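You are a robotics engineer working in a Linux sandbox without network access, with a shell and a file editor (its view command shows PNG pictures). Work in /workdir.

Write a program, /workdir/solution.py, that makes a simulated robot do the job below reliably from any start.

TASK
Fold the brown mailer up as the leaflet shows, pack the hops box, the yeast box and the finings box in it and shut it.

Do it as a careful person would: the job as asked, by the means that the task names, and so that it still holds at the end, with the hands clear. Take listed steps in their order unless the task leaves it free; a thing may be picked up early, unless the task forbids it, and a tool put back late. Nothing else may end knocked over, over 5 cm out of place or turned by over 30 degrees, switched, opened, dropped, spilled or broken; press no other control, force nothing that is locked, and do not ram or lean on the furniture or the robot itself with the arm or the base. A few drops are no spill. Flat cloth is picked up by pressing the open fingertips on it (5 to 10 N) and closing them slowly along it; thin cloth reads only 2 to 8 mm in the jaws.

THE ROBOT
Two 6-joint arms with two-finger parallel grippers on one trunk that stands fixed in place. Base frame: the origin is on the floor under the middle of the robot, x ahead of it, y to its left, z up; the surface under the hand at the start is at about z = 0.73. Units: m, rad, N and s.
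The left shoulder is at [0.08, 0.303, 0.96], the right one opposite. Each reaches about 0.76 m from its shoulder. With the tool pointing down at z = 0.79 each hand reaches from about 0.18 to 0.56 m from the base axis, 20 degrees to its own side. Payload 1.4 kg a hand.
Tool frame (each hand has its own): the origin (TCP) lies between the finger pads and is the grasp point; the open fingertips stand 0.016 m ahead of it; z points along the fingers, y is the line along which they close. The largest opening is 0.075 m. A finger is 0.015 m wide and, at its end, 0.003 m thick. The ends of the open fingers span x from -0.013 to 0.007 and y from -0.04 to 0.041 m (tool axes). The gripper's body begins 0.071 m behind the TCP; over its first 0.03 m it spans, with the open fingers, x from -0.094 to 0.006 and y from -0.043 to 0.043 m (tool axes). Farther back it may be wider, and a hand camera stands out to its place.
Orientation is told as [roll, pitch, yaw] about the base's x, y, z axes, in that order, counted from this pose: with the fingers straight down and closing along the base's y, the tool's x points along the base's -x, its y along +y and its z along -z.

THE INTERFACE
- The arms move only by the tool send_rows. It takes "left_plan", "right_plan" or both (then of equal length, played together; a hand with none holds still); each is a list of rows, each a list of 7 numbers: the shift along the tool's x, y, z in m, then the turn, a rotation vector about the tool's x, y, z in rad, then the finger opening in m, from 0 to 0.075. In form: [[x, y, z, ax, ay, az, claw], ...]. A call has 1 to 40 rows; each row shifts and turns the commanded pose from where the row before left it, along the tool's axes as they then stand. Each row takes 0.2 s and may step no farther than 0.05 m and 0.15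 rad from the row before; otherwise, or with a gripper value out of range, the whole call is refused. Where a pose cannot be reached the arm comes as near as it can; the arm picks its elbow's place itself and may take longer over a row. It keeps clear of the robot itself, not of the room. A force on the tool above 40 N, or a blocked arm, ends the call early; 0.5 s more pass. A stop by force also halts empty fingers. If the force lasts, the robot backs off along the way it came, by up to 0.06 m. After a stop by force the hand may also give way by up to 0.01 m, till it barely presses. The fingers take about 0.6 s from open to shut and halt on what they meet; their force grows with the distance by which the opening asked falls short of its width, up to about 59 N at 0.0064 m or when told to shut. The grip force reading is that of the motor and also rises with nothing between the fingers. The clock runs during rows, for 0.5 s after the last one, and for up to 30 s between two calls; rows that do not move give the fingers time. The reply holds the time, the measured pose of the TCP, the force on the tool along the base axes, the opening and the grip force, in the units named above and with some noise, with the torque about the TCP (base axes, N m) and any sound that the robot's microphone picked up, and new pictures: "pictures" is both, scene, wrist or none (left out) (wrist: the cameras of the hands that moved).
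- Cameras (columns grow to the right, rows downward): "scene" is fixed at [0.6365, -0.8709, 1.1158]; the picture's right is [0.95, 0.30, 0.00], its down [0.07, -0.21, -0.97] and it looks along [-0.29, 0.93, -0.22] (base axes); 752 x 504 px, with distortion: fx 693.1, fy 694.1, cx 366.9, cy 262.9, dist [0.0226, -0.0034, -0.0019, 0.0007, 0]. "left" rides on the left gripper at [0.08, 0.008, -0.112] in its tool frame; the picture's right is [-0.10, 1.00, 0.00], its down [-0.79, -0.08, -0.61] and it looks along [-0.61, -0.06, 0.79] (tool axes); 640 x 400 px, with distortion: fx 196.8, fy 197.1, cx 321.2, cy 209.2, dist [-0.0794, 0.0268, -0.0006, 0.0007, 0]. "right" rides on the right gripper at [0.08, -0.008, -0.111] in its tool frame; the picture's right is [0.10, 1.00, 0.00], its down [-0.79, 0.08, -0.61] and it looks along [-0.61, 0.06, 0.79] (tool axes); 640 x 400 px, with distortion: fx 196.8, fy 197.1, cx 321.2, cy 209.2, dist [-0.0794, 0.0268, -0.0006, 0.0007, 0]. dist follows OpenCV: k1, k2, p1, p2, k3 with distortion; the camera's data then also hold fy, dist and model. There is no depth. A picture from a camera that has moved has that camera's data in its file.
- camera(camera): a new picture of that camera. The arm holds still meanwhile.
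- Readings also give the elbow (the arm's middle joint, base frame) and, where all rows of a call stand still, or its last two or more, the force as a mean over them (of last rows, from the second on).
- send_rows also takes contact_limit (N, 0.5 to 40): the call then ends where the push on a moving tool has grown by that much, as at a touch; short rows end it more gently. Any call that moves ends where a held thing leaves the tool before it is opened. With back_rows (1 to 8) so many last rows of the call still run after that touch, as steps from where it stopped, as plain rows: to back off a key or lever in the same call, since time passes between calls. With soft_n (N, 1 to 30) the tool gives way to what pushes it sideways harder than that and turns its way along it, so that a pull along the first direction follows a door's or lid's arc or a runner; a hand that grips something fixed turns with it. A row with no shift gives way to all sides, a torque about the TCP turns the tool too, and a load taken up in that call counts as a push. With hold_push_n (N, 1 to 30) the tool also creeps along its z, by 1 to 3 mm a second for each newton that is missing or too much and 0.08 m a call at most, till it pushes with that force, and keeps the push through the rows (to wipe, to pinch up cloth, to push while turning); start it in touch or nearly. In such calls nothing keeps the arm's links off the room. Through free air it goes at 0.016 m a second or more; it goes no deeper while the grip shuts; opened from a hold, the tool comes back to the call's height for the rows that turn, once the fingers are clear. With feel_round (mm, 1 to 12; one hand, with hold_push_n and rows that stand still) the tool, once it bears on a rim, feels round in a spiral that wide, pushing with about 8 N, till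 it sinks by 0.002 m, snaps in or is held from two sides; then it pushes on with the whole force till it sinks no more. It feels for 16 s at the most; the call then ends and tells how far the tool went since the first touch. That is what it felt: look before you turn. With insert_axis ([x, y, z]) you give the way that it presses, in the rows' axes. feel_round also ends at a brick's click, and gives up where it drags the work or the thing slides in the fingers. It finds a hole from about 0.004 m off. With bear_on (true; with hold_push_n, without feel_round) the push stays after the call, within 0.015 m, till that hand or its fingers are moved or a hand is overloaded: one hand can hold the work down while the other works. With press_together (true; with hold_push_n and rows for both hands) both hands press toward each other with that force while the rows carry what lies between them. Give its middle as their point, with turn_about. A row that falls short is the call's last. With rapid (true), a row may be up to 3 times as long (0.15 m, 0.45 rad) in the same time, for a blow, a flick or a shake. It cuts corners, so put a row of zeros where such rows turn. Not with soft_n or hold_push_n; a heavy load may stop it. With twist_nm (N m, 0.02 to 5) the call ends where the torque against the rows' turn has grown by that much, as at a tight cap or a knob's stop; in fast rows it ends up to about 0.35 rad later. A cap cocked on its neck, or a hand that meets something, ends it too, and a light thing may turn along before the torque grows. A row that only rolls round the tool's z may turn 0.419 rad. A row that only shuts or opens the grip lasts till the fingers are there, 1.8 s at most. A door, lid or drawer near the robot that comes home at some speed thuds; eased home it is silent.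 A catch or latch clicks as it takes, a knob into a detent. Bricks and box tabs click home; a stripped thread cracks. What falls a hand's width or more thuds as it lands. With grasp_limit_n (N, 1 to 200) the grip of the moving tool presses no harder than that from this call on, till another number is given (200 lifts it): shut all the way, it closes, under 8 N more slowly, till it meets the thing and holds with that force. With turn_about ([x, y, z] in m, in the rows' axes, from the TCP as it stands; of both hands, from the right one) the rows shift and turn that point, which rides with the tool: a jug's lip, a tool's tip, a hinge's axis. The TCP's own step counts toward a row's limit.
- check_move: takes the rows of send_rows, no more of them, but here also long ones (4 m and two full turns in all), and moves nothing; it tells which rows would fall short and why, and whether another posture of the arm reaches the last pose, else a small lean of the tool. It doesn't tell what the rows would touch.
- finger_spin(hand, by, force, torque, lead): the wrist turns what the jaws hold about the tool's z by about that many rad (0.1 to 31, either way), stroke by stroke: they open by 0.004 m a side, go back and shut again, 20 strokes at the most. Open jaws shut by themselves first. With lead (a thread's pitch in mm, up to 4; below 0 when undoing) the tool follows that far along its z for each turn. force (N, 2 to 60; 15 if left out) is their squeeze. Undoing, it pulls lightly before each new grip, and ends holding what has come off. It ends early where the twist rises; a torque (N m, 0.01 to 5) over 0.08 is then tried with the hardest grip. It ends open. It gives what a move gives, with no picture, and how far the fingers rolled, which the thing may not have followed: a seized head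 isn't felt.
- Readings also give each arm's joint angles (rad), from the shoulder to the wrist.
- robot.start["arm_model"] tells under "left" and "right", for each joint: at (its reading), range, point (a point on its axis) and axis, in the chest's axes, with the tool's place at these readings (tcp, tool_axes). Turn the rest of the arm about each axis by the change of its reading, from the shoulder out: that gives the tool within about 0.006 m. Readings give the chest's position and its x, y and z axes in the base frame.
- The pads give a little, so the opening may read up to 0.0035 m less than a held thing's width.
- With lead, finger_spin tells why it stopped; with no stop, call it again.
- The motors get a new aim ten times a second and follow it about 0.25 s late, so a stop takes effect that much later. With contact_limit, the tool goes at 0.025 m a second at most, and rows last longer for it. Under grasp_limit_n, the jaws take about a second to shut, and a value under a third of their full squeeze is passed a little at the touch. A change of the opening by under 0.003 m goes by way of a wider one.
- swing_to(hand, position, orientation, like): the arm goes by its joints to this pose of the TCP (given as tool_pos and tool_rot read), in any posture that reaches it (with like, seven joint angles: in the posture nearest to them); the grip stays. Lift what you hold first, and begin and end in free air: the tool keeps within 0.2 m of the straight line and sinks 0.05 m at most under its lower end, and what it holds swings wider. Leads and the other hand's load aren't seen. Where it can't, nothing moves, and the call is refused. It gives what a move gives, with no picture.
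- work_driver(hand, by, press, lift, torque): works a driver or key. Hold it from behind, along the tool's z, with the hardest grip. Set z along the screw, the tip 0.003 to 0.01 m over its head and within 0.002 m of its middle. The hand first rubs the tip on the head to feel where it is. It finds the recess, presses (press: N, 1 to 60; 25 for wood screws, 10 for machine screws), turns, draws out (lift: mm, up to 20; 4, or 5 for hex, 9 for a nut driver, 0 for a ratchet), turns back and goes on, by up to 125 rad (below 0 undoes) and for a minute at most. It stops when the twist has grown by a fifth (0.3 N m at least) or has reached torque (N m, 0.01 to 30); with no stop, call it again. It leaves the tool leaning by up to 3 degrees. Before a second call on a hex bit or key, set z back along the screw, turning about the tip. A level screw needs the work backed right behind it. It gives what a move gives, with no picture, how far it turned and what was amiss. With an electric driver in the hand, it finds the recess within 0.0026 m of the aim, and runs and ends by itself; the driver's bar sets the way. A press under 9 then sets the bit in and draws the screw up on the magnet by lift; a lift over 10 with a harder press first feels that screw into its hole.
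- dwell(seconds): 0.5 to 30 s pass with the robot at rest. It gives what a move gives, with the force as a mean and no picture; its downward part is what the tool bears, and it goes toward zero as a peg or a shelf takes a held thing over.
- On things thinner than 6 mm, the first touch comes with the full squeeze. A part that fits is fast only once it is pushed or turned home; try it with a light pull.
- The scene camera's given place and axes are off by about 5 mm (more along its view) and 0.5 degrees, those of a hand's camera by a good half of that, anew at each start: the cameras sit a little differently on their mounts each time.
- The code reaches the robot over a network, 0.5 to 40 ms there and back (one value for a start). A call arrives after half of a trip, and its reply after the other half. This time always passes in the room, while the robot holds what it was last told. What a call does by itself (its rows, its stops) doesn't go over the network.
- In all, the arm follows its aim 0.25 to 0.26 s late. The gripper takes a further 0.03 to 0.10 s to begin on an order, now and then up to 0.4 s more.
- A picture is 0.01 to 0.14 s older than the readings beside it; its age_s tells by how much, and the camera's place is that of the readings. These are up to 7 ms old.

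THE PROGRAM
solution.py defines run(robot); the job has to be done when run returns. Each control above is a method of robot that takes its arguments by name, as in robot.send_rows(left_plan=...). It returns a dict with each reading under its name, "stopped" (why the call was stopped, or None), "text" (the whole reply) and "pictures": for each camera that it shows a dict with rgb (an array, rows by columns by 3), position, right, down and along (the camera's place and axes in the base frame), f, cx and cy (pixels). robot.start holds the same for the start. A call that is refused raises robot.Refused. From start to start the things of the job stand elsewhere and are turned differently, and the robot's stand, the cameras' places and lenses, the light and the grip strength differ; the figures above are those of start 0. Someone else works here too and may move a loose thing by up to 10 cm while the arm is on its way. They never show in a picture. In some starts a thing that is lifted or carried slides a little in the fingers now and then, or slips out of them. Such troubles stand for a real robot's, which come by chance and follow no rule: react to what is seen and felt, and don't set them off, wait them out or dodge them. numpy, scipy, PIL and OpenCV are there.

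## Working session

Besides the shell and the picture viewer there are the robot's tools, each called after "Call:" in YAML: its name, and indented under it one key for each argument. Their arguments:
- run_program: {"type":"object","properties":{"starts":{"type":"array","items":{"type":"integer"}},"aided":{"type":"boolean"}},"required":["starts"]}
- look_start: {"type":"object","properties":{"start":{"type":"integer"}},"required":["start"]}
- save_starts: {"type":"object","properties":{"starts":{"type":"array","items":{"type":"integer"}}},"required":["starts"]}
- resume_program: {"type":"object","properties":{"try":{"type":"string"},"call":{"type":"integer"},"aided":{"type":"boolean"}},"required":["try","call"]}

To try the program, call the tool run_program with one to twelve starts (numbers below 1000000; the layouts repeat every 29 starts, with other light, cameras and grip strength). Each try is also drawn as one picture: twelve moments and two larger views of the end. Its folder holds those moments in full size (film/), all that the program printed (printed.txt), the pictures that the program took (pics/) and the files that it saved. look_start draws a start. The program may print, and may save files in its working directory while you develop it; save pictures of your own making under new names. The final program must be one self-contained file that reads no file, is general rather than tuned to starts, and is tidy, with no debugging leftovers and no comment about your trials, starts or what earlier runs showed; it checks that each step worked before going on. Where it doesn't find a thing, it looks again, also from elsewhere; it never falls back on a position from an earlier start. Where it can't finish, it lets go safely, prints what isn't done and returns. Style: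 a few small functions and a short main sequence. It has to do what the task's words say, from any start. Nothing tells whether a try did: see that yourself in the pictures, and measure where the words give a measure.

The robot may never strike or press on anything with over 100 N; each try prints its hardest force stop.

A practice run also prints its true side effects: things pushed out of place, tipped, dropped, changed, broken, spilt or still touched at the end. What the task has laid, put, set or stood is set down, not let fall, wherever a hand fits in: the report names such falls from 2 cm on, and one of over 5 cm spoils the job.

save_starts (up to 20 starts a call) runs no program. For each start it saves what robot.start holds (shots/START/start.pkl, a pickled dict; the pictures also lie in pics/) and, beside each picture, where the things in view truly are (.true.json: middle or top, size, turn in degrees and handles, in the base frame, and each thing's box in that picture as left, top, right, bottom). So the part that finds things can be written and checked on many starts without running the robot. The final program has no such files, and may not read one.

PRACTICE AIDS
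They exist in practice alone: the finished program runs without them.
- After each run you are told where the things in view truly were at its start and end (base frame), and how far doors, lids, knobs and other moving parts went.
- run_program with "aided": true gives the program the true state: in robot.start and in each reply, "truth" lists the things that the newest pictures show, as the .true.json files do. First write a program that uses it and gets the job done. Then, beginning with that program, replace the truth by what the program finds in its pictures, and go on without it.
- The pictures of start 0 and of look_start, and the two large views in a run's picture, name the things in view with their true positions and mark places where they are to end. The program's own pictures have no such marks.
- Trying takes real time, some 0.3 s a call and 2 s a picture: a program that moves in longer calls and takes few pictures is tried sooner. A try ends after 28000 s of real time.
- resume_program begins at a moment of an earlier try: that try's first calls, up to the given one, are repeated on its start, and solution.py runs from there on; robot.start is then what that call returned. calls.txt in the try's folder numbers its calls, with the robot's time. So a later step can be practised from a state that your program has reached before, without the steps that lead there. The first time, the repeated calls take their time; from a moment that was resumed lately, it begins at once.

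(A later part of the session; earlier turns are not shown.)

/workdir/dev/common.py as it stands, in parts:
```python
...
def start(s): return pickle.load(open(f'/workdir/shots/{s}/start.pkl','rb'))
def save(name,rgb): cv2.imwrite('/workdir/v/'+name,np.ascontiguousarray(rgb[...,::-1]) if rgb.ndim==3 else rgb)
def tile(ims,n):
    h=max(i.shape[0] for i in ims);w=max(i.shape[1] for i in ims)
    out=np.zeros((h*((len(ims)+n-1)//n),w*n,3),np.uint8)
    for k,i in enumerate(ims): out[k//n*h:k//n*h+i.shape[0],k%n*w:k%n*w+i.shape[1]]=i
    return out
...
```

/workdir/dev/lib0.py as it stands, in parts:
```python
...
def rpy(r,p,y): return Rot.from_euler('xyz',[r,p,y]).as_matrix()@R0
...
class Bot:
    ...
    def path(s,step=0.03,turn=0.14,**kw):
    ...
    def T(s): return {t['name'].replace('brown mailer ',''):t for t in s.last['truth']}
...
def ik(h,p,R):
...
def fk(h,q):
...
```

```bash
cd /workdir; ls dev runs; cat dev/lib0.py
```

```text
dev:
an1.py
an2.py
an3.py
an4.py
common.py
e1.py
e2.py
e3.py
e4.py
e5.py
e6.py
e7.py
e8.py
fit0.py
fk.txt
geo.py
kin.py
lib0.py

runs:
003_start8
004_start6
005_start6
006_start6
007_start6
008_start6
009_start6
010_start6
011_start6
012_start6
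013_start4
013_start9
import numpy as np, cv2, time, pickle
from scipy.spatial.transform import Rotation as Rot
R0=np.diag([-1.,1,-1])
def rpy(r,p,y): return Rot.from_euler('xyz',[r,p,y]).as_matrix()@R0
def deg(r,p,y): return rpy(*np.radians([r,p,y]))
np.set_printoptions(precision=4,suppress=True,linewidth=200)
class Bot:
    def __init__(s,robot):
        s.r=robot; s.last=robot.start; s.cmd={}; s.log=[]
        for h in ('left','right'): s.sync(h); 
    def meas(s,h): return np.array(s.last[h+'_tool_pos']),rpy(*s.last[h+'_tool_rot'])
    def sync(s,h): s.cmd[h]=(*s.meas(h),s.cmd[h][2] if h in s.cmd else s.last[h+'_gripper_width'])
    def go(s,step=0.04,n=None,**kw):
        tg={h:kw.pop(h) for h in ('left','right') if h in kw}
        N=n or 1
        for h,(p,R,w) in tg.items():
            p0,Ra,w0=s.cmd[h]
            N=max(N,int(np.ceil(np.linalg.norm(np.array(p)-p0)/step)),int(np.ceil(Rot.from_matrix(Ra.T@R).magnitude()/0.14)))
        plans={}
        for h,(p,R,w) in tg.items():
            p0,Ra,w0=s.cmd[h]; rv=Rot.from_matrix(Ra.T@R).as_rotvec()/N; d=(np.array(p)-p0)/N
            plans[h+'_plan']=[[*map(float,(Ra@Rot.from_rotvec(rv*i).as_matrix()).T@d),*map(float,rv),float(w)] for i in range(N)]
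            s.cmd[h]=(np.array(p,float),R,w)
        s.last=s.r.send_rows(**plans,**kw); s.last['cmd']=dict(s.cmd); s.log.append(s.last)
        return s.last
    def path(s,step=0.03,turn=0.14,**kw):
        tg={h:kw.pop(h) for h in ('left','right') if h in kw}
        plans={h+'_plan':[] for h in tg}
        for k in range(len(next(iter(tg.values())))):
            N=1
            for h in tg:
                p,R,w=tg[h][k]; p0,Ra,w0=s.cmd[h]
                N=max(N,int(np.ceil(np.linalg.norm(np.array(p)-p0)/step)),int(np.ceil(Rot.from_matrix(Ra.T@R).magnitude()/turn)))
            for h in tg:
                p,R,w=tg[h][k]; p0,Ra,w0=s.cmd[h]; rv=Rot.from_matrix(Ra.T@R).as_rotvec()/N; d=(np.array(p)-p0)/N
                plans[h+'_plan']+=[[*map(float,(Ra@Rot.from_rotvec(rv*i).as_matrix()).T@d),*map(float,rv),float(w)] for i in range(N)]
                s.cmd[h]=(np.array(p,float),R,w)
                if margin(h,p,R)<0.0: print('MARGIN',h,p,ik(h,p,R))
        n=len(next(iter(plans.values())))
        for i in range(0,n,40):
            k2=dict(kw)
            if i+40<n: k2.pop('pictures',None)
            s.last=s.r.send_rows(**{k:v[i:i+40] for k,v in plans.items()},**k2); s.last['cmd']=dict(s.cmd); s.log.append(s.last)
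            if s.last['stopped'] or 'out of reach' in s.last['text']:
                print('STOP',s.last['stopped'],[l for l in s.last['text'].split('\n') if 'reach' in l])
                for h in tg: s.sync(h)
                break
        return s.last
    def T(s): return {t['name'].replace('brown mailer ',''):t for t in s.last['truth']}
    def frame(s):
        m=s.T()['brown mailer']; s.o=np.array([*m['centre'][:2],0.73]); s.M=Rot.from_euler('z',m['yaw']+90,degrees=True).as_matrix()
    def P(s,p,e,w,pt=(0,0,16)):
        R=s.M@Rot.from_euler('zyx',[e[2],e[1],e[0]],degrees=True).as_matrix()@R0
        return s.o+s.M@np.array(p)/1000-R@np.array(pt)/1000,R,w/1000
    def show(s,tag,h,pt=(0,0,16)):
        p,R=s.meas(h); q=s.M.T@(p+R@np.array(pt)/1000-s.o)*1000; T=s.T()
        m=T.get('brown mailer')
        snd=[l for l in s.last['text'].split('\n') if 'sound' in l or 'heard' in l or 'microph' in l]
        print(len(s.log),tag,h[0],q.round(1),(s.M.T@s.last[h+'_ft_force']).round(0),'|',m and ((s.M.T@(m['centre']-s.o)*1000).round(0).tolist(),m['yaw'],m['tilt']),' '.join(''.join(w[0] for w in n.split())+'=%.1f'%t['now'] for n,t in T.items() if abs(t.get('now',0))>0.5),*snd)
LO=np.array([-2.583,-1.536,0.035,-1.536,0.035,-2.059]); HI=np.array([3.019,2.059,3.054,1.536,3.107,2.059])
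def ik(h,p,R):
    sg=1 if h=='left' else -1
    W=np.asarray(p)-R@[0.044,0,0.1668]-[0.06,0.3*sg,0.96]
    az=np.arctan2(W[1],W[0]); rad=np.array([np.cos(az),np.sin(az),0]); lat=np.array([-rad[1],rad[0],0]); up=np.array([0,0,1.])
    z=R[:,2]; side=np.arcsin(np.clip(z@lat,-1,1)); at=np.arctan2(z@rad,z[2])%(2*np.pi)
    r=W@rad-0.02-0.0741*np.sin(at); hh=W[2]-0.0741*np.cos(at)
    a,b=0.264,0.2522; d=np.hypot(r,hh)
    if d>a+b: return np.full(6,np.nan)
    e=np.arccos(np.clip((d*d-a*a-b*b)/(2*a*b),-1,1)); au=np.arctan2(r,hh)-np.arctan2(b*np.sin(e),a+b*np.cos(e))
    x0=rad*np.cos(at)-up*np.sin(at); roll=np.arctan2(np.cross(x0,R[:,0])@z,x0@R[:,0])
    return np.array([-sg*az,au,e+0.2402,at-au-e-0.2402,np.pi/2+sg*side,-sg*roll])
def margin(h,p,R):
    q=ik(h,p,R)
    if np.isnan(q[0]): return -1
    return min((q-LO).min(),(HI-q).min(),q[2]-0.45)
def fk(h,q):
    sg=1 if h=='left' else -1
    rot=lambda ax,a:Rot.from_rotvec(np.array(ax)*a).as_matrix()
    A=[];O=[]
    p=np.array([0.06,0.3*sg,0.96]);A.append(np.array([0,0,-sg*1.]));O.append(p);R=rot([0,0,-sg],q[0])
    p=p+R@[0.02,0,0];A.append(R[:,1]);O.append(p);R=R@rot([0,1,0],q[1])
    p=p+R@[0,0,0.264];A.append(R[:,1]);O.append(p);R=R@rot([0,1,0],q[2])
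    p=p+R@[-0.06,0,0.245];A.append(R[:,1]);O.append(p);R=R@rot([0,1,0],q[3])
    p=p+R@[0,0,0.074];A.append(-sg*R[:,0]);O.append(p);R=R@rot([-sg,0,0],q[4]-np.pi/2)
    A.append(-sg*R[:,2]);O.append(p);R=R@rot([0,0,-sg],q[5])
    p=p+R@[0.044,0,0.1663]
    J=np.array([np.r_[np.cross(a,p-o),a] for a,o in zip(A,O)]).T
    return p,R,J
```

```bash
cd /workdir; cat dev/common.py; cat dev/fit0.py; cat dev/e8.py
```

```text
import json,pickle,numpy as np,cv2
def truth(s):
    T={}
    for c in ('scene','left','right'):
        for t in json.load(open(f'/workdir/shots/{s}/pics/000_{c}.true.json'))['things']:
            T.setdefault(t['name'],t)
    return T
def start(s): return pickle.load(open(f'/workdir/shots/{s}/start.pkl','rb'))
def save(name,rgb): cv2.imwrite('/workdir/v/'+name,np.ascontiguousarray(rgb[...,::-1]) if rgb.ndim==3 else rgb)
def tile(ims,n):
    h=max(i.shape[0] for i in ims);w=max(i.shape[1] for i in ims)
    out=np.zeros((h*((len(ims)+n-1)//n),w*n,3),np.uint8)
    for k,i in enumerate(ims): out[k//n*h:k//n*h+i.shape[0],k%n*w:k%n*w+i.shape[1]]=i
    return out
from scipy.spatial.transform import Rotation as Rot
np.set_printoptions(precision=4,suppress=True,linewidth=200)
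def camR(p): return np.array([p['right'],p['down'],p['along']]).T
def K(p): return np.array([[p['f'],0,p['cx']],[0,p['fy'],p['cy']],[0,0,1.]])
def proj(p,X,R=None,t=None):
    R=camR(p) if R is None else R; t=np.array(p['position']) if t is None else t
    c=(X-t)@R; z=np.maximum(c[...,2],1e-4); x=c[...,0]/z; y=c[...,1]/z; r=x*x+y*y; k1,k2,p1,p2,k3=p['dist']
    g=1+k1*r+k2*r*r
    return np.stack([p['f']*(x*g+2*p1*x*y+p2*(r+2*x*x))+p['cx'],p['fy']*(y*g+p1*(r+2*y*y)+2*p2*x*y)+p['cy']],-1)
def frame(T):
    m=T['brown mailer']; return np.array([*m['centre'][:2],0.73]),Rot.from_euler('z',m['yaw']+90,degrees=True).as_matrix()
def ortho(p,o,M,sc=2,U=(-150,330),V=(-260,260),z=3,R=None,t=None):
    u=np.arange(U[1],U[0],-1/sc);v=np.arange(V[1],V[0],-1/sc); uu,vv=np.meshgrid(u,v,indexing='ij')
    X=o+np.stack([uu,vv,np.full_like(uu,z)],-1)@M.T/1000
    q=proj(p,X,R,t).astype(np.float32)
    return cv2.remap(p['rgb'],q[...,0],q[...,1],cv2.INTER_CUBIC)
from common import *
from scipy.ndimage import map_coordinates
HALF=[(-130.3,11),(-130.3,95),(-126.5,131),(-113,153.5),(-68,153.5),(-64.5,150),None,(-62,154),(-62,168),(-58,169),(-55.5,242),(-44,242),(-43,245.5),(-22,245.5),(-21,242),(21,242),(22,245.5),(43,245.5),(44,242),(55.5,242),(58,169),(62,168),(62,154),None,(64.5,150),(68,153.5),(113,153.5),(126.5,131),(128,110),None,(137,106),(146,120),(162,135),(182,148),(222,148),(243,88),(250,87),(251,83),(292,82),(302,79),(309,72),(312,62),(312,0)]
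def samples(step=5):
    X=[];N=[]
    for sg in (1,-1):
        for a,b in zip(HALF,HALF[1:]):
            if a is None or b is None: continue
            a=np.array(a,float);b=np.array(b,float);L=np.linalg.norm(b-a)
            if L<6: continue
            d=(b-a)/L;n=np.array([-d[1],d[0]]);k=max(1,int(L/step))
            for t in (np.arange(k)+.5)/k: X.append((a+t*(b-a))*[1,sg]);N.append(n*[1,sg])
    return np.c_[np.array(X)/1000,np.zeros(len(X))],np.c_[N,np.zeros(len(X))]
X0,N0=samples()
def fit(p,o,M,R=None,t=None,ranges=(24,16,10,6,4,3,3)):
    """camera pose in the mailer frame"""
    R=M.T@camR(p) if R is None else R; t=M.T@(np.array(p['position'])-o) if t is None else t
    Ri,ti=R.copy(),t.copy()
    f=np.log(cv2.GaussianBlur(p['rgb'].astype(np.float32),(0,0),0.7)+6)
    for rg in ranges:
        X=X0.copy(); X[:,2]=np.where(((t-X)*N0).sum(1)>0,0.0,0.003)
        q=proj(p,X,R,t); tq=proj(p,X+np.cross(N0,[0,0,1])*1e-3,R,t)-q; n=np.c_[tq[:,1],-tq[:,0]]; n/=np.linalg.norm(n,axis=1)[:,None]+1e-12
        n*=np.sign(((proj(p,X+N0*1e-3,R,t)-q)*n).sum(1))[:,None]
        H,W=f.shape[:2]; c=(X-t)@R
        ok=(q[:,0]>4)&(q[:,0]<W-4)&(q[:,1]>4)&(q[:,1]<H-4)&(c[:,2]>0.02)
        s=np.arange(-rg-4,rg+4.01,0.5); pts=q[:,None]+s[None,:,None]*n[:,None]
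        F=np.stack([map_coordinates(f[...,k],[pts[...,1],pts[...,0]],order=1,mode='nearest') for k in range(3)],-1)
        g=F[:,10:-6,1]-F[:,6:-10,1]; out=F[:,16:];ins=F[:,:-16]
        good=(out[...,0]-out[...,2]>0.2)&(ins[...,0]-ins[...,2]>0.25)&((ins[...,0]-ins[...,1])-(out[...,0]-out[...,1])>0.03)
        g=np.where(good,g,0); k=g.argmax(1); ok&=g.max(1)>0.06
        i=np.arange(len(k));kk=np.clip(k,1,g.shape[1]-2);a,b_,c_=g[i,kk-1],g[i,kk],g[i,kk+1]
        d=s[8:-8][k]+0.5*np.clip(0.5*(a-c_)/(a-2*b_+c_-1e-9),-.5,.5)
        tgt=(q+d[:,None]*n)[ok];Xo=X[ok];no=n[ok]
        for it in range(8):
            def res(x): return ((proj(p,Xo,Rot.from_rotvec(x[:3]).as_matrix()@R,t+x[3:])-tgt)*no).sum(1)
            r=res(np.zeros(6));J=np.array([(res(e*1e-5)-r)/1e-5 for e in np.eye(6)]).T
            sc=max(0.5,rg/6);w=1/(1+(r/sc)**2)/sc**2
            pr=np.r_[Rot.from_matrix(R@Ri.T).as_rotvec(),t-ti];Pw=np.diag(1/np.r_[[.05]*3,[.012]*3]**2)*(5 if rg>6 else 1)
            x=-np.linalg.solve(J.T@(J*w[:,None])+Pw,J.T@(w*r)+Pw@pr)
            R=Rot.from_rotvec(x[:3]).as_matrix()@R;t=t+x[3:]
    return R,t,r,np.where(ok)[0],tgt
def rpy(r,p,y): return Rot.from_euler('xyz',[r,p,y]).as_matrix()@np.diag([-1.,1,-1])
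def err(r,h,o,M):
    p=r['pictures'][h];R,t,res,idx,tgt=fit(p,o,M)
    Rt=rpy(*r[h+'_tool_rot']);pt=np.array(r[h+'_tool_pos'])+Rt[:,2]*.016
    dR=M@R@camR(p).T; tip=o+M@t+dR@(pt-p['position'])
    im=p['rgb'].copy()
    for a in proj(p,X0,R,t): 
        if abs(a).max()<2000: cv2.circle(im,tuple(int(round(x)) for x in a),1,(255,0,255),-1)
    return np.degrees(Rot.from_matrix(dR).as_rotvec()),(tip-pt)*1000,(abs(res)<1).sum(),np.median(abs(res)),im,Rt
if __name__=='__main__':
    for s in range(1,13):
        S=start(s);o,M=frame(truth(s))
        print(s,*[f'{h} rot {e[0].round(1)} tip {e[1].round(1)} n {e[2]} {e[3]:.2f}' for h in ('left','right') for e in [err(S,h,o,M)]])
    ims=[]
    for f in ('004_start6','005_start6','007_start6'):
      for r in pickle.load(open(f'../runs/{f}/log.pkl','rb')):
        if 'left' in r['pictures']:
            o,M=frame({t['name']:t for t in r['truth']});e=err(r,'left',o,M);ims.append(e[4])
            print(f,r['left_tool_pos'],r['left_tool_rot'],f'rot {e[0].round(1)} tool {(e[5].T@e[0]).round(1)} tip {e[1].round(1)} n {e[2]} {e[3]:.2f}')
    save('a.png',tile(ims[-4:],2))
def run(robot):
    b=Bot(robot); b.frame(); P=b.P
    rng=np.random.default_rng(1)
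    for h,sg in (('right',-1),('left',1)):
        p=np.array([0.36,0.25*sg,0.92]); t=time.time()
        b.last=robot.swing_to(hand=h,position=p.tolist(),orientation=[0,0,0]); b.cmd[h]=(p,R0,0.075)
    b.last['cmd']=dict(b.cmd); b.log.append(b.last); print(b.last['t'],b.last['left_tool_pos'],b.last['left_tool_rot'],b.last['right_tool_pos'],b.last['right_tool_rot'])
    def rnd(h,sg,c):
        while True:
            x=P((rng.uniform(-80,110),c+sg*rng.uniform(130,170),rng.uniform(40,150)),(-sg*rng.uniform(-5,35),rng.uniform(-25,20),-sg*rng.uniform(-25,95)),rng.choice([0,40,75]))
            if margin(h,*x[:2])>0.08: return x
    for i in range(18):
        c=rng.uniform(-110,110)
        b.path(left=[rnd('left',1,c)]*2,right=[rnd('right',-1,c)]*2,pictures='wrist',step=0.045)
    for u,c,e in ((0,0,(0,0,0)),(-90,0,(0,0,60)),(90,0,(20,0,0))):
        def both(z): return dict(left=[P((u,c+125,z),(-e[0],e[1],-e[2]),0)]*3,right=[P((u,c-125,z),e,0)]*3)
        b.path(**both(60))
        for z in (20,12,8,4,0,-4,-8,-12,-4,4,12,60): b.path(**both(z),step=0.02)
    pickle.dump(b.log,open('log.pkl','wb'))
```

View /workdir/start0/pics/000_scene.png

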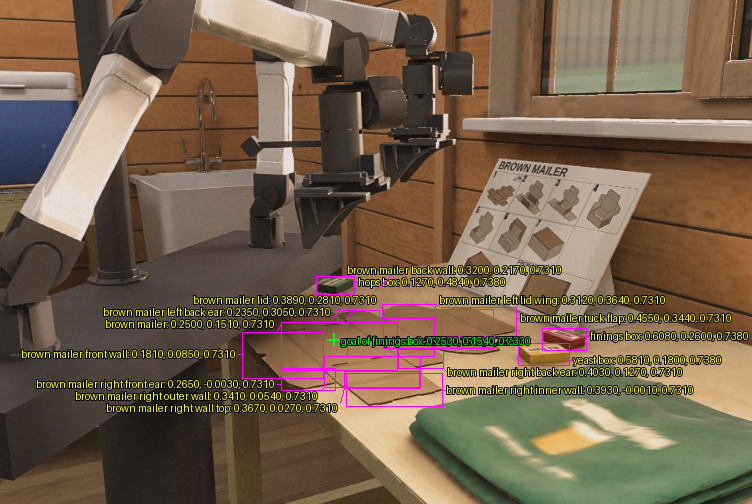

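```bash
cd /workdir; cat dev/an3.py; cat dev/an4.py; ls v; cat shots/6/pics/000_scene.true.json | head -c 5000
```

```text
from fit0 import *
from lib0 import ik,fk
from scipy.optimize import least_squares
import sys,os
def Q(r,h): return ik(h,r[h+'_tool_pos'],rpy(*r[h+'_tool_rot']))
def grav(q):
    a=q[1];b=a+q[2];c=b+q[3]
    t4=0.10*np.sin(c)*1.0; t3=t4+1.0*0.252*np.sin(b-.24)*2.2; t2=t3+0.264*np.sin(a)*3.5
    t5=0.05*np.sin(q[4]-np.pi/2)*np.cos(c)
    return np.array([0,t2,t3,t4,t5,0])*9.8
for run in ('013_start4','013_start9'):
  L=pickle.load(open(f'/workdir/runs/{run}/log.pkl','rb'))
  o,M=frame({t['name']:t for t in L[1]['truth']})
  for h in ('left','right'):
    D=[]
    for i,r in enumerate(L):
        if h in r['pictures']:
            p=r['pictures'][h];R,t,res,idx,tgt=fit(p,o,M)
            Rt=rpy(*r[h+'_tool_rot']);pt=np.array(r[h+'_tool_pos'])
            X=X0.copy(); X[:,2]=np.where(((t-X)*N0).sum(1)>0,0.0,0.003)
            q=proj(p,X,R,t); tq=proj(p,X+np.cross(N0,[0,0,1])*1e-3,R,t)-q; n=np.c_[tq[:,1],-tq[:,0]]; n/=np.linalg.norm(n,axis=1)[:,None]+1e-12
            k=abs(res)<1.2
            if k.sum()>100: D.append(dict(q=Q(r,h),dq=Q(r,h)-Q(L[i-1],h),age=p['age_s'],p=p,Rc=Rt.T@camR(p),tc=Rt.T@(p['position']-pt),X=X[idx][k],n=n[idx][k],tgt=tgt[k],R=R,t=t,own=np.sqrt(np.mean(res[k]**2))))
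    def cam(x,d):
        g=grav(d['q'])
        p,R,J=fk(h,d['q']+x[:6]+x[18:24]*g+x[24:30]*np.tanh(g/.03)+x[30:36]*np.sign(d['dq'])); Mx=Rot.from_rotvec(x[15:18]).as_matrix()@M
        return Mx.T@R@Rot.from_rotvec(x[6:9]).as_matrix()@d['Rc'],Mx.T@(p+R@(d['tc']+x[9:12])-o-x[12:15]),Mx.T@(p+R[:,2]*.016-o-x[12:15])
    e=1e-7
    for name,br,sag,bl,di in (('base',e,e,e,e),('baserot',.03,e,e,e),('sag',e,.005,e,e),('lash',e,e,.01,e),('lash+dir',e,e,.01,.01),('all',.03,.005,.01,.01)):
        sig=np.r_[[.04]*6,[.005]*3,[.003]*3,[.02]*3,br,br,e,[sag]*6,[bl]*6,[di]*6]
        def res(x): return np.concatenate([((proj(d['p'],d['X'],*cam(x,d)[:2])-d['tgt'])*d['n']).sum(1) for d in D]+[x/sig*2])
        s=least_squares(res,np.zeros(36),x_scale=sig,loss='soft_l1');x=s.x
        E=[]
        for d in D:
            R,t,tip=cam(x,d);E.append((d['t']+d['R']@R.T@(tip-t)-tip)*1000)
        f=lambda a:' '.join('%.1f'%v for v in a*1000)
        print(run[-1],h[0],name,'rms %.2f'%(np.median(abs(s.fun[:-36]))*1.48),(np.median(np.abs(E),0)*1.48).round(1),*(['| dq',f(x[:6]),'cam',f(x[6:12]),'base',f(x[12:17]),'sag',f(x[19:23]),'lash',f(x[27:29]),'dir',f(x[30:])] if di>1e-3 else []))
from lib0 import *
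import sys
def Q(r,h): return ik(h,r[h+'_tool_pos'],rpy(*r[h+'_tool_rot']))
for f in sys.argv[2:]:
  L=pickle.load(open(f'/workdir/runs/{f}/log.pkl','rb'));h=sys.argv[1];prev=None
  for i,r in enumerate(L):
    q=Q(r,h);qc=ik(h,*r['cmd'][h][:2])
    if prev is not None: print(i+1,np.sign((q-prev).round(3)).astype(int),((qc-q)*1000).round(0).astype(int),r[h+'_ft_force'],[t['now'] for t in r['truth'] if abs(t.get('now',0))>1])
    prev=q
a.png
b.png
{"time_s": 0.0, "things": [{"name": "brown mailer", "centre": [0.391, -0.047, 0.731], "size": [0.196, 0.123, 0.003], "yaw": -92.0, "tilt": 0, "foot_top_z": [0.73, 0.733], "box": [327, 318, 453, 389]}, {"name": "hops box", "centre": [0.602, 0.195, 0.738], "size": [0.074, 0.048, 0.017], "yaw": -26.0, "tilt": 0, "foot_top_z": [0.73, 0.747], "box": [102, 397, 191, 454]}, {"name": "brown mailer inside", "top": [0.395, -0.047, 0.733], "size": [0.152, 0.096], "yaw": -92.0}, {"name": "yeast box", "centre": [0.543, -0.317, 0.738], "size": [0.064, 0.044, 0.016], "yaw": -75.0, "tilt": 0, "foot_top_z": [0.73, 0.746], "box": [316, 265, 344, 285]}, {"name": "finings box", "centre": [0.689, -0.358, 0.738], "size": [0.056, 0.038, 0.016], "yaw": -34.0, "tilt": 0, "foot_top_z": [0.73, 0.746], "box": [236, 254, 273, 273]}, {"name": "brown mailer right inner wall", "centre": [0.383, -0.255, 0.731], "handles": [[0.382, -0.281, 0.731]], "moves": "turns", "axis": [-1.0, 0.04, 0.0], "pivot": [0.384, -0.221, 0.731], "now": 0.0, "shut_open": [90.0, 0.0], "box": [379, 287, 459, 307]}, {"name": "brown mailer right wall top", "centre": [0.385, -0.218, 0.731], "moves": "turns", "axis": [-1.0, 0.04, 0.0], "pivot": [0.385, -0.214, 0.731], "now": 0.0, "shut_open": [90.0, 0.0], "box": [379, 300, 457, 308]}, {"name": "brown mailer right front ear", "centre": [0.292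, -0.166, 0.731], "handles": [[0.295, -0.188, 0.731]], "moves": "turns", "axis": [-1.0, 0.04, 0.0], "pivot": [0.291, -0.138, 0.731], "now": -0.0, "shut_open": [90.0, 0.0], "box": [455, 312, 502, 330]}, {"name": "brown mailer right outer wall", "centre": [0.386, -0.18, 0.731], "moves": "turns", "axis": [-1.0, 0.04, 0.0], "pivot": [0.387, -0.145, 0.731], "now": 0.0, "shut_open": [90.0, 0.0], "box": [366, 302, 459, 326]}, {"name": "brown mailer left front ear", "centre": [0.301, 0.079, 0.731], "handles": [[0.306, 0.101, 0.731]], "moves": "turns", "axis": [1.0, -0.04, 0.0], "pivot": [0.298, 0.052, 0.731], "now": -0.0, "shut_open": [90.0, 0.0], "box": [430, 388, 495, 420]}, {"name": "brown mailer right back ear", "centre": [0.481, -0.173, 0.731], "handles": [[0.476, -0.195, 0.731]], "moves": "turns", "axis": [-1.0, 0.04, 0.0], "pivot": [0.484, -0.146, 0.731], "now": 0.0, "shut_open": [90.0, 0.0], "box": [320, 302, 371, 319]}, {"name": "brown mailer front wall", "centre": [0.295, -0.043, 0.731], "moves": "turns", "axis": [0.04, 1.0, 0.0], "pivot": [0.33, -0.045, 0.731], "now": 0.0, "shut_open": [90.0, 0.0], "box": [434, 326, 504, 396]}, {"name": "brown mailer left outer wall", "centre": [0.396, 0.086, 0.731], "moves": "turns", "axis": [1.0, -0.04, 0.0], "pivot": [0.395, 0.051, 0.731], "now": 0.0, "shut_open": [90.0, 0.0], "box": [307, 378, 434, 422]}, {"name": "brown mailer left wall top", "centre": [0.398, 0.124, 0.731], "moves": "turns", "axis": [1.0, -0.04, 0.0], "pivot": [0.398, 0.12, 0.731], "now": 0.0, "shut_open": [90.0, 0.0], "box": [310, 406, 422, 422]}, {"name": "brown mailer left inner wall", "centre": [0.399, 0.161, 0.731], "handles": [[0.4, 0.187, 0.731]], "moves": "turns", "axis": [1.0, -0.04, 0.0], "pivot": [0.398, 0.127, 0.731], "now": 0.0, "shut_open": [90.0,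 0.0], "box": [291, 409, 421, 460]}, {"name": "brown mailer back wall", "centre": [0.487, -0.051, 0.731], "moves": "turns", "axis": [-0.04, -1.0, 0.0], "pivot": [0.453, -0.049, 0.731], "now": -0.0, "shut_open": [90.0, 0.0], "box": [271, 314, 365, 378]}]}
```

```bash
cd /workdir; for i in 3 4 5 6 7; do echo "--- e$i"; cat dev/e$i.py; done; python -c "
import pickle
L=pickle.load(open('runs/012_start6/log.pkl','rb'))
print(L[-1]['text']); print(L[-1].keys())"
```

```text
--- e3
def run(robot):
    b=Bot(robot); b.frame(); P=b.P
    pt=(0,-37.5,16); e=(0,-5,-90); v=22
    b.path(right=[P((55,-120,40),(0,0,0),75)],left=[P((-142,v,60),e,75,pt)])
    b.path(right=[P((55,-120,12),(0,0,0),75)],left=[P((-135,v,12),e,75,pt)],pictures='wrist')
    b.path(right=[P((55,-120,-12),(0,0,0),75)],left=[P((-131,v,-1),e,75,pt)],step=0.005); b.show('down','left',pt)
    p,R,w=b.cmd['left']
    for w in (67,61,55):
        pt=(0,-w/2,16); b.path(left=[(p,R,w/1000)],pictures='wrist' if w==55 else 'none'); b.show('close','left',pt)
    b.path(left=[P((-116,v,5),e,w,pt)],step=0.003); b.show('lift','left',pt)
    b.path(left=[P((-112,v,18),e,w,pt)],step=0.005); b.show('lift','left',pt)
    def arc(a,r=52): 
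        a=np.radians(a); return P((-61.5-r*np.cos(a),v,r*np.sin(a)),e,w,pt)
    b.path(left=[arc(35)],step=0.005,pictures='wrist'); b.show('lift','left',pt)
    b.path(left=[arc(47),arc(60)],step=0.005,pictures='wrist'); b.show('lift','left',pt)
    if b.T()['front wall']['now']>20:
      w=75; pt=(0,-w/2,16)
      b.path(left=[arc(55,75),arc(40,85),arc(10,85)],pictures='wrist'); b.show('free','left',pt)
      cur=10
      for top in (70,90,110,130):
        b.path(left=[arc(a) for a in np.linspace(cur,top,int((top-cur)/12)+2)]); b.show('fold %d'%top,'left',pt)
        cur=max(10,top-90)
        b.path(left=[arc(a) for a in np.linspace(top,cur,int((top-cur)/15)+2)[1:]]); b.show('back','left',pt)
      for i in range(2):
        b.last=robot.dwell(seconds=4); b.show('wait','left',pt)
    pickle.dump(b.log,open('log.pkl','wb'))
--- e4
def run(robot):
    b=Bot(robot); b.frame(); P=b.P
    pt=(0,37.5,16); e=(-9,0,0); u=3
    b.path(right=[P((0,-50,100),(25,0,0),0)],left=[P((u,255,60),e,75,pt)])
    b.path(right=[P((0,20,12),(25,0,0),0)],left=[P((u,245,12),e,75,pt)],pictures='wrist')
    b.path(right=[P((0,20,-12),(25,0,0),0)],left=[P((u,242,-2),e,75,pt)],step=0.005); b.show('down','left',pt)
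    p,R,w=b.cmd['left']
    for w in (67,59,53):
        pt=(0,w/2,16); b.path(left=[(p,R,w/1000)]); b.show('close','left',pt)
    for y,z in ((227,8),(225,20),(221,35),(213,52),(200,70),(182,88),(160,100),(135,108)):
        b.path(left=[P((u,y,z),e,w,pt)],step=0.008,pictures='scene' if z in (70,) else 'none'); b.show('lift','left',pt)
    b.path(left=[P((u,170,140),e,75,pt),P((u,250,140),e,75,pt)]); b.show('free','left',pt)
    for i in range(2):
        b.last=robot.dwell(seconds=3); b.show('wait','left',pt)
    pickle.dump(b.log,open('log.pkl','wb'))
--- e5
def run(robot):
    b=Bot(robot); b.frame(); P=b.P
    b.cmd=pickle.load(open('/workdir/runs/009_start6/log.pkl','rb'))[8]['cmd']
    e=(-9,0,0); u=3; w=53; pt=(0,w/2,16)
    for y,z in ((221,35),(217,35),(213,35),(209,35),(205,35),(200,35),(195,33),(190,30)):
        b.path(left=[P((u,y,z),e,w,pt)],step=0.008,pictures='wrist'); b.show('lift','left',pt)
    pickle.dump(b.log,open('log.pkl','wb'))
--- e6
def run(robot):
    b=Bot(robot); b.frame(); P=b.P
    pt=(0,37.5,16); e=(-7,0,0); u=-88
    b.path(right=[P((-90,-60,100),(25,0,0),0)],left=[P((u,166,60),e,75,pt)])
    b.path(right=[P((-90,-60,12),(25,0,0),0)],left=[P((u,157,12),e,75,pt)])
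    b.path(right=[P((-90,-60,-12),(25,0,0),0)],left=[P((u,154,-3),e,75,pt)],step=0.005); b.show('down','left',pt)
    p,R,w=b.cmd['left']
    for w in (63,53):
        pt=(0,w/2,16); b.path(left=[(p,R,w/1000)]); b.show('close','left',pt)
    def arc(a,r=44,e=e): 
        a=np.radians(a); return P((u,93+r*np.cos(a),2+r*np.sin(a)),e,w,pt)
    for a in (8,20,32,45,60):
        b.path(left=[arc(a)],step=0.005); b.show('lift','left',pt)
    w=75; pt=(0,w/2,16); e=(-30,0,0)
    b.path(left=[arc(55,75),arc(35,85,e),arc(8,80,e)]); b.show('free','left',pt)
    if b.T()['left front ear']['now']>12:
      cur=10
      for top in (70,90,110,130,150):
        b.path(left=[arc(a,42,(min(25,a-45),0,0)) for a in np.linspace(cur,top,int((top-cur)/12)+2)]); b.show('fold %d'%top,'left',pt)
        cur=max(10,top-70)
        b.path(left=[arc(a,42,(min(25,a-45),0,0)) for a in np.linspace(top,cur,int((top-cur)/15)+2)[1:]]); b.show('back','left',pt)
      for i in range(2):
        b.last=robot.dwell(seconds=5); b.show('wait','left',pt)
    pickle.dump(b.log,open('log.pkl','wb'))
--- e7
def run(robot):
    b=Bot(robot); b.frame(); P=b.P
    b.cmd=pickle.load(open('/workdir/runs/011_start6/log.pkl','rb'))[12]['cmd']
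    u=-88; w=0; pt=(0,0,16); e=(-25,0,0)
    b.path(right=[P((-90,-70,30),(25,0,0),0),P((-90,-125,30),(0,0,0),0),P((-90,-125,-8),(0,0,0),0)])
    b.path(left=[P((u,200,100),(-35,0,0),75,(0,37.5,16)),P((u,190,80),e,0),P((u,170,20),e,0)]); b.frame(); b.show('free','left')
    def arc(a,r=46):
        a=np.radians(a); return P((u,95+r*np.cos(a)+4*np.sin(a),2+r*np.sin(a)-3*np.cos(a)),(-25+max(0,min(25,(np.degrees(a)-90)/2)),0,0),w,pt)
    cur=20
    for top,dw in ((110,0),(110,12),(130,0),(150,0),(165,0),(178,0)):
        b.path(left=[arc(a) for a in np.linspace(cur,top,int((top-cur)/15)+2)]); b.show('fold %d'%top,'left',pt)
        if dw: b.last=robot.dwell(seconds=dw)
        cur=top*0.6-35
        b.path(left=[arc(a) for a in np.linspace(top,cur,int((top-cur)/20)+2)[1:]]); b.show('back','left',pt)
    for i in range(2):
        b.last=robot.dwell(seconds=10); b.show('wait','left',pt)
    pickle.dump(b.log,open('log.pkl','wb'))
t: 60.6
left_tool_pos: [0.3038, 0.091, 0.7856]
left_tool_rot: [-0.456, 0.012, -0.019]
left_ft_force: [3.5, -2.3, -2.1]
left_ft_torque: [0.14, 0.03, 0.04]
left_gripper_width: 0.0
left_finger_force: 35.1
left_joint angles: [0.44, 0.471, 0.0, 2.182, 0.304, 1.154, 0.463]
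left_elbow: [0.1871, 0.24, 1.1948]
right_tool_pos: [0.2877, -0.16, 0.7464]
right_tool_rot: [-0.009, 0.038, -0.024]
right_ft_force: [1.8, -0.6, 26.1]
right_ft_torque: [-0.04, -0.09, 0.01]
right_gripper_width: 0.0
right_finger_force: 38.8
right_joint angles: [0.468, 0.557, 0.0, 2.164, 0.457, 1.56, 0.492]
right_elbow: [0.2031, -0.228, 1.1841]
left joints allow a turn about the tool's z of: [2.618, -1.571]
chest position: [-0.0003, -0.0002, 0.9602]
chest axes: [[1.0, 0.0, 0.0002], [0.0, 1.0, -0.0001], [-0.0002, 0.0001, 1.0]]
dict_keys(['stopped', 'text', 't', 'left_tool_pos', 'left_tool_rot', 'left_ft_force', 'left_ft_torque', 'left_gripper_width', 'left_finger_force', 'left_joint angles', 'left_elbow', 'right_tool_pos', 'right_tool_rot', 'right_ft_force', 'right_ft_torque', 'right_gripper_width', 'right_finger_force', 'right_joint angles', 'right_elbow', "left joints allow a turn about the tool's z of", 'chest position', 'chest axes', 'truth', 'pictures', 'cmd'])
```

```bash
cd /workdir/dev; cat > an5.py <<'EOF'
from lib0 import *
def Q(r,h): return ik(h,r[h+'_tool_pos'],rpy(*r[h+'_tool_rot']))
for f in ('013_start4','013_start9'):
  L=pickle.load(open(f'/workdir/runs/{f}/log.pkl','rb'))
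  for h in ('left','right'):
    A=[];E=[];G=[]
    for i in range(1,len(L)):
        r=L[i]
        if h not in r['pictures'] or 'reach' in r['text']: 
            if 'reach' in r['text']: break
            continue
        q=Q(r,h);qc=ik(h,*r['cmd'][h][:2]);dq=q-Q(L[i-1],h)
        p,R,J=fk(h,q)
        A.append(np.sign(dq));E.append((qc-q)*1000);G.append(-J[2])
    A,E,G=map(np.array,(A,E,G));print(f,h,len(A))
    for j in range(6):
        X=np.c_[A[:,j],G[:,j],np.ones(len(A))*0.3];c=np.linalg.solve(X.T@X+1e-3*np.eye(3),X.T@E[:,j]);print('  ',j,c.round(1),(E[:,j]-X@c).std().round(1),E[:,j].round(0).astype(int))
EOF
python an5.py; python - <<'EOF'
import sys; sys.path.insert(0,'/workdir/dev')
from common import *
ims=[]
for s in (1,2,3,7):
    S=start(s); ims.append(S['pictures']['left']['rgb'])
save('a.png',tile(ims,2))
EOF
```

```text
013_start4 left 18
   0 [-0.6  0.   0.4] 1.6 [-1 -1 -1  0  0 -1  4  0  1  1  0 -1 -1  0 -4  2  0  2]
   1 [ 4.1 -7.1 20.1] 3.8 [ 3  7  0  8 -2 11  9 -1 -3  3 15 -4  8 -5 10  6 -1  2]
   2 [  0.8  56.9 -56.2] 3.8 [ -4  -4  -3  -3  -8 -10  -5   0   2   1 -18  -3  -4   0  -5  -1   2  -3]
   3 [  8.7 -56.1   2.1] 5.1 [ -8  10  -9 -11  10 -12   7  12 -15   5  23  -8 -10 -10   7 -11   6   8]
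   4 [  9.3  -5.3 -10. ] 5.1 [-10 -11   5  -8   6  11 -14   8  11 -14   8 -12 -14   8   6 -14  12 -16]
   5 [ 13.2 -76.9  -5.7] 2.7 [-17  17 -18  16   9  11 -13 -13  -8  13 -12 -18 -14  12 -15  11 -19  12]
013_start4 right 18
   0 [-0.1  0.   2.9] 3.3 [ 0  1  0  2  0  3 -3 -1 -2 -2  3 10  1 -2  0  1  7 -2]
   1 [  3.8 -12.5  20.9] 3.4 [-3 -4  7 -3  2 -2 -3  7  9  9 -3  1  7  2 -1  7 -7  4]
   2 [  2.   -1.4 -10. ] 4.5 [  6  -1 -11  -1  -3  -5  -7 -10  -5 -10  -5   1  -2  -4   5  -5   4  -5]
   3 [  7.8 -16.9  11.2] 5.0 [-13  10  13  -5  -5  15   6  14  10   7  -7  11  11  11 -14  11  -9   9]
   4 [  7.6 -23.8   5.2] 5.1 [ -5  11  -7   9  -7  -5   9   8 -12 -13  12  14 -13   6  11 -10  -3  -5]
   5 [11.  46.3 -2.4] 4.3 [  6 -11   8  14 -15 -12  12  -8 -14 -16  10  21   2 -13   9  10  -7   5]
013_start9 left 18
   0 [-0.1  0.   4.2] 2.3 [-4  4  0  5  1  3  3  1  3  5  3 -1 -2  0  1  0  1  0]
   1 [  0.6  56.9 -62.5] 3.8 [ 0  0 12 -5 -7 -1  6 -5  4  3 -5 -4 -2  1  5  4 -9  0]
   2 [1.4 1.4 4.5] 5.4 [  4   3 -13   5   5   8 -10   6   0   2  -3   7   9   5   0  -2   0   2]
   3 [ 11.5 -33.6  -0.1] 4.8 [-13 -12  17  -9 -13 -16  18   4  -9  -9  11 -10   0 -23  12 -15  17 -11]
   4 [  7.  -56.4   0.3] 3.8 [ -1   8 -16   8  10  11  -2  -8  -8 -16   9  -3  -9   8 -12   5  -3   4]
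   5 [ 11.  -25.7   3.7] 3.1 [-16  17  -9  18 -10   8  12  12  -7  -8  -7  -9  14 -11   6 -10  -9  11]
013_start9 right 18
   0 [-0.2  0.   0.1] 1.8 [ 2  2 -2  2 -1 -1  2  1  2  0  2 -1  0 -3 -4  1  1 -2]
   1 [ 3.3  6.7 -7. ] 3.7 [ 6  8 -6  0 -4 -2  7 -2 -6  0 -1  4  6 -7 -8  1  7  1]
   2 [ -0.3 -31.3  13.1] 4.9 [ -7  -8   2   4  10 -12  -2  -5   1   0  -3  -7  -4  -2   2  -6  -7  -3]
   3 [7.9 5.3 8.7] 6.0 [ -5  13 -13 -15   2  13   9  -6  -8   8  -5  16  10  -3  13  -3  13  -8]
   4 [  6.1 -78.3   1.8] 3.5 [ -8  -9   9 -12   9   7   2   9  -5  10  -8 -10   5   2 -14  10   1  -8]
   5 [11.1 46.4  5.7] 3.8 [-11  10 -14  19 -14  13 -12  10  -4  -6  -7  11  -3 -10 -18  11  -6  12]
```

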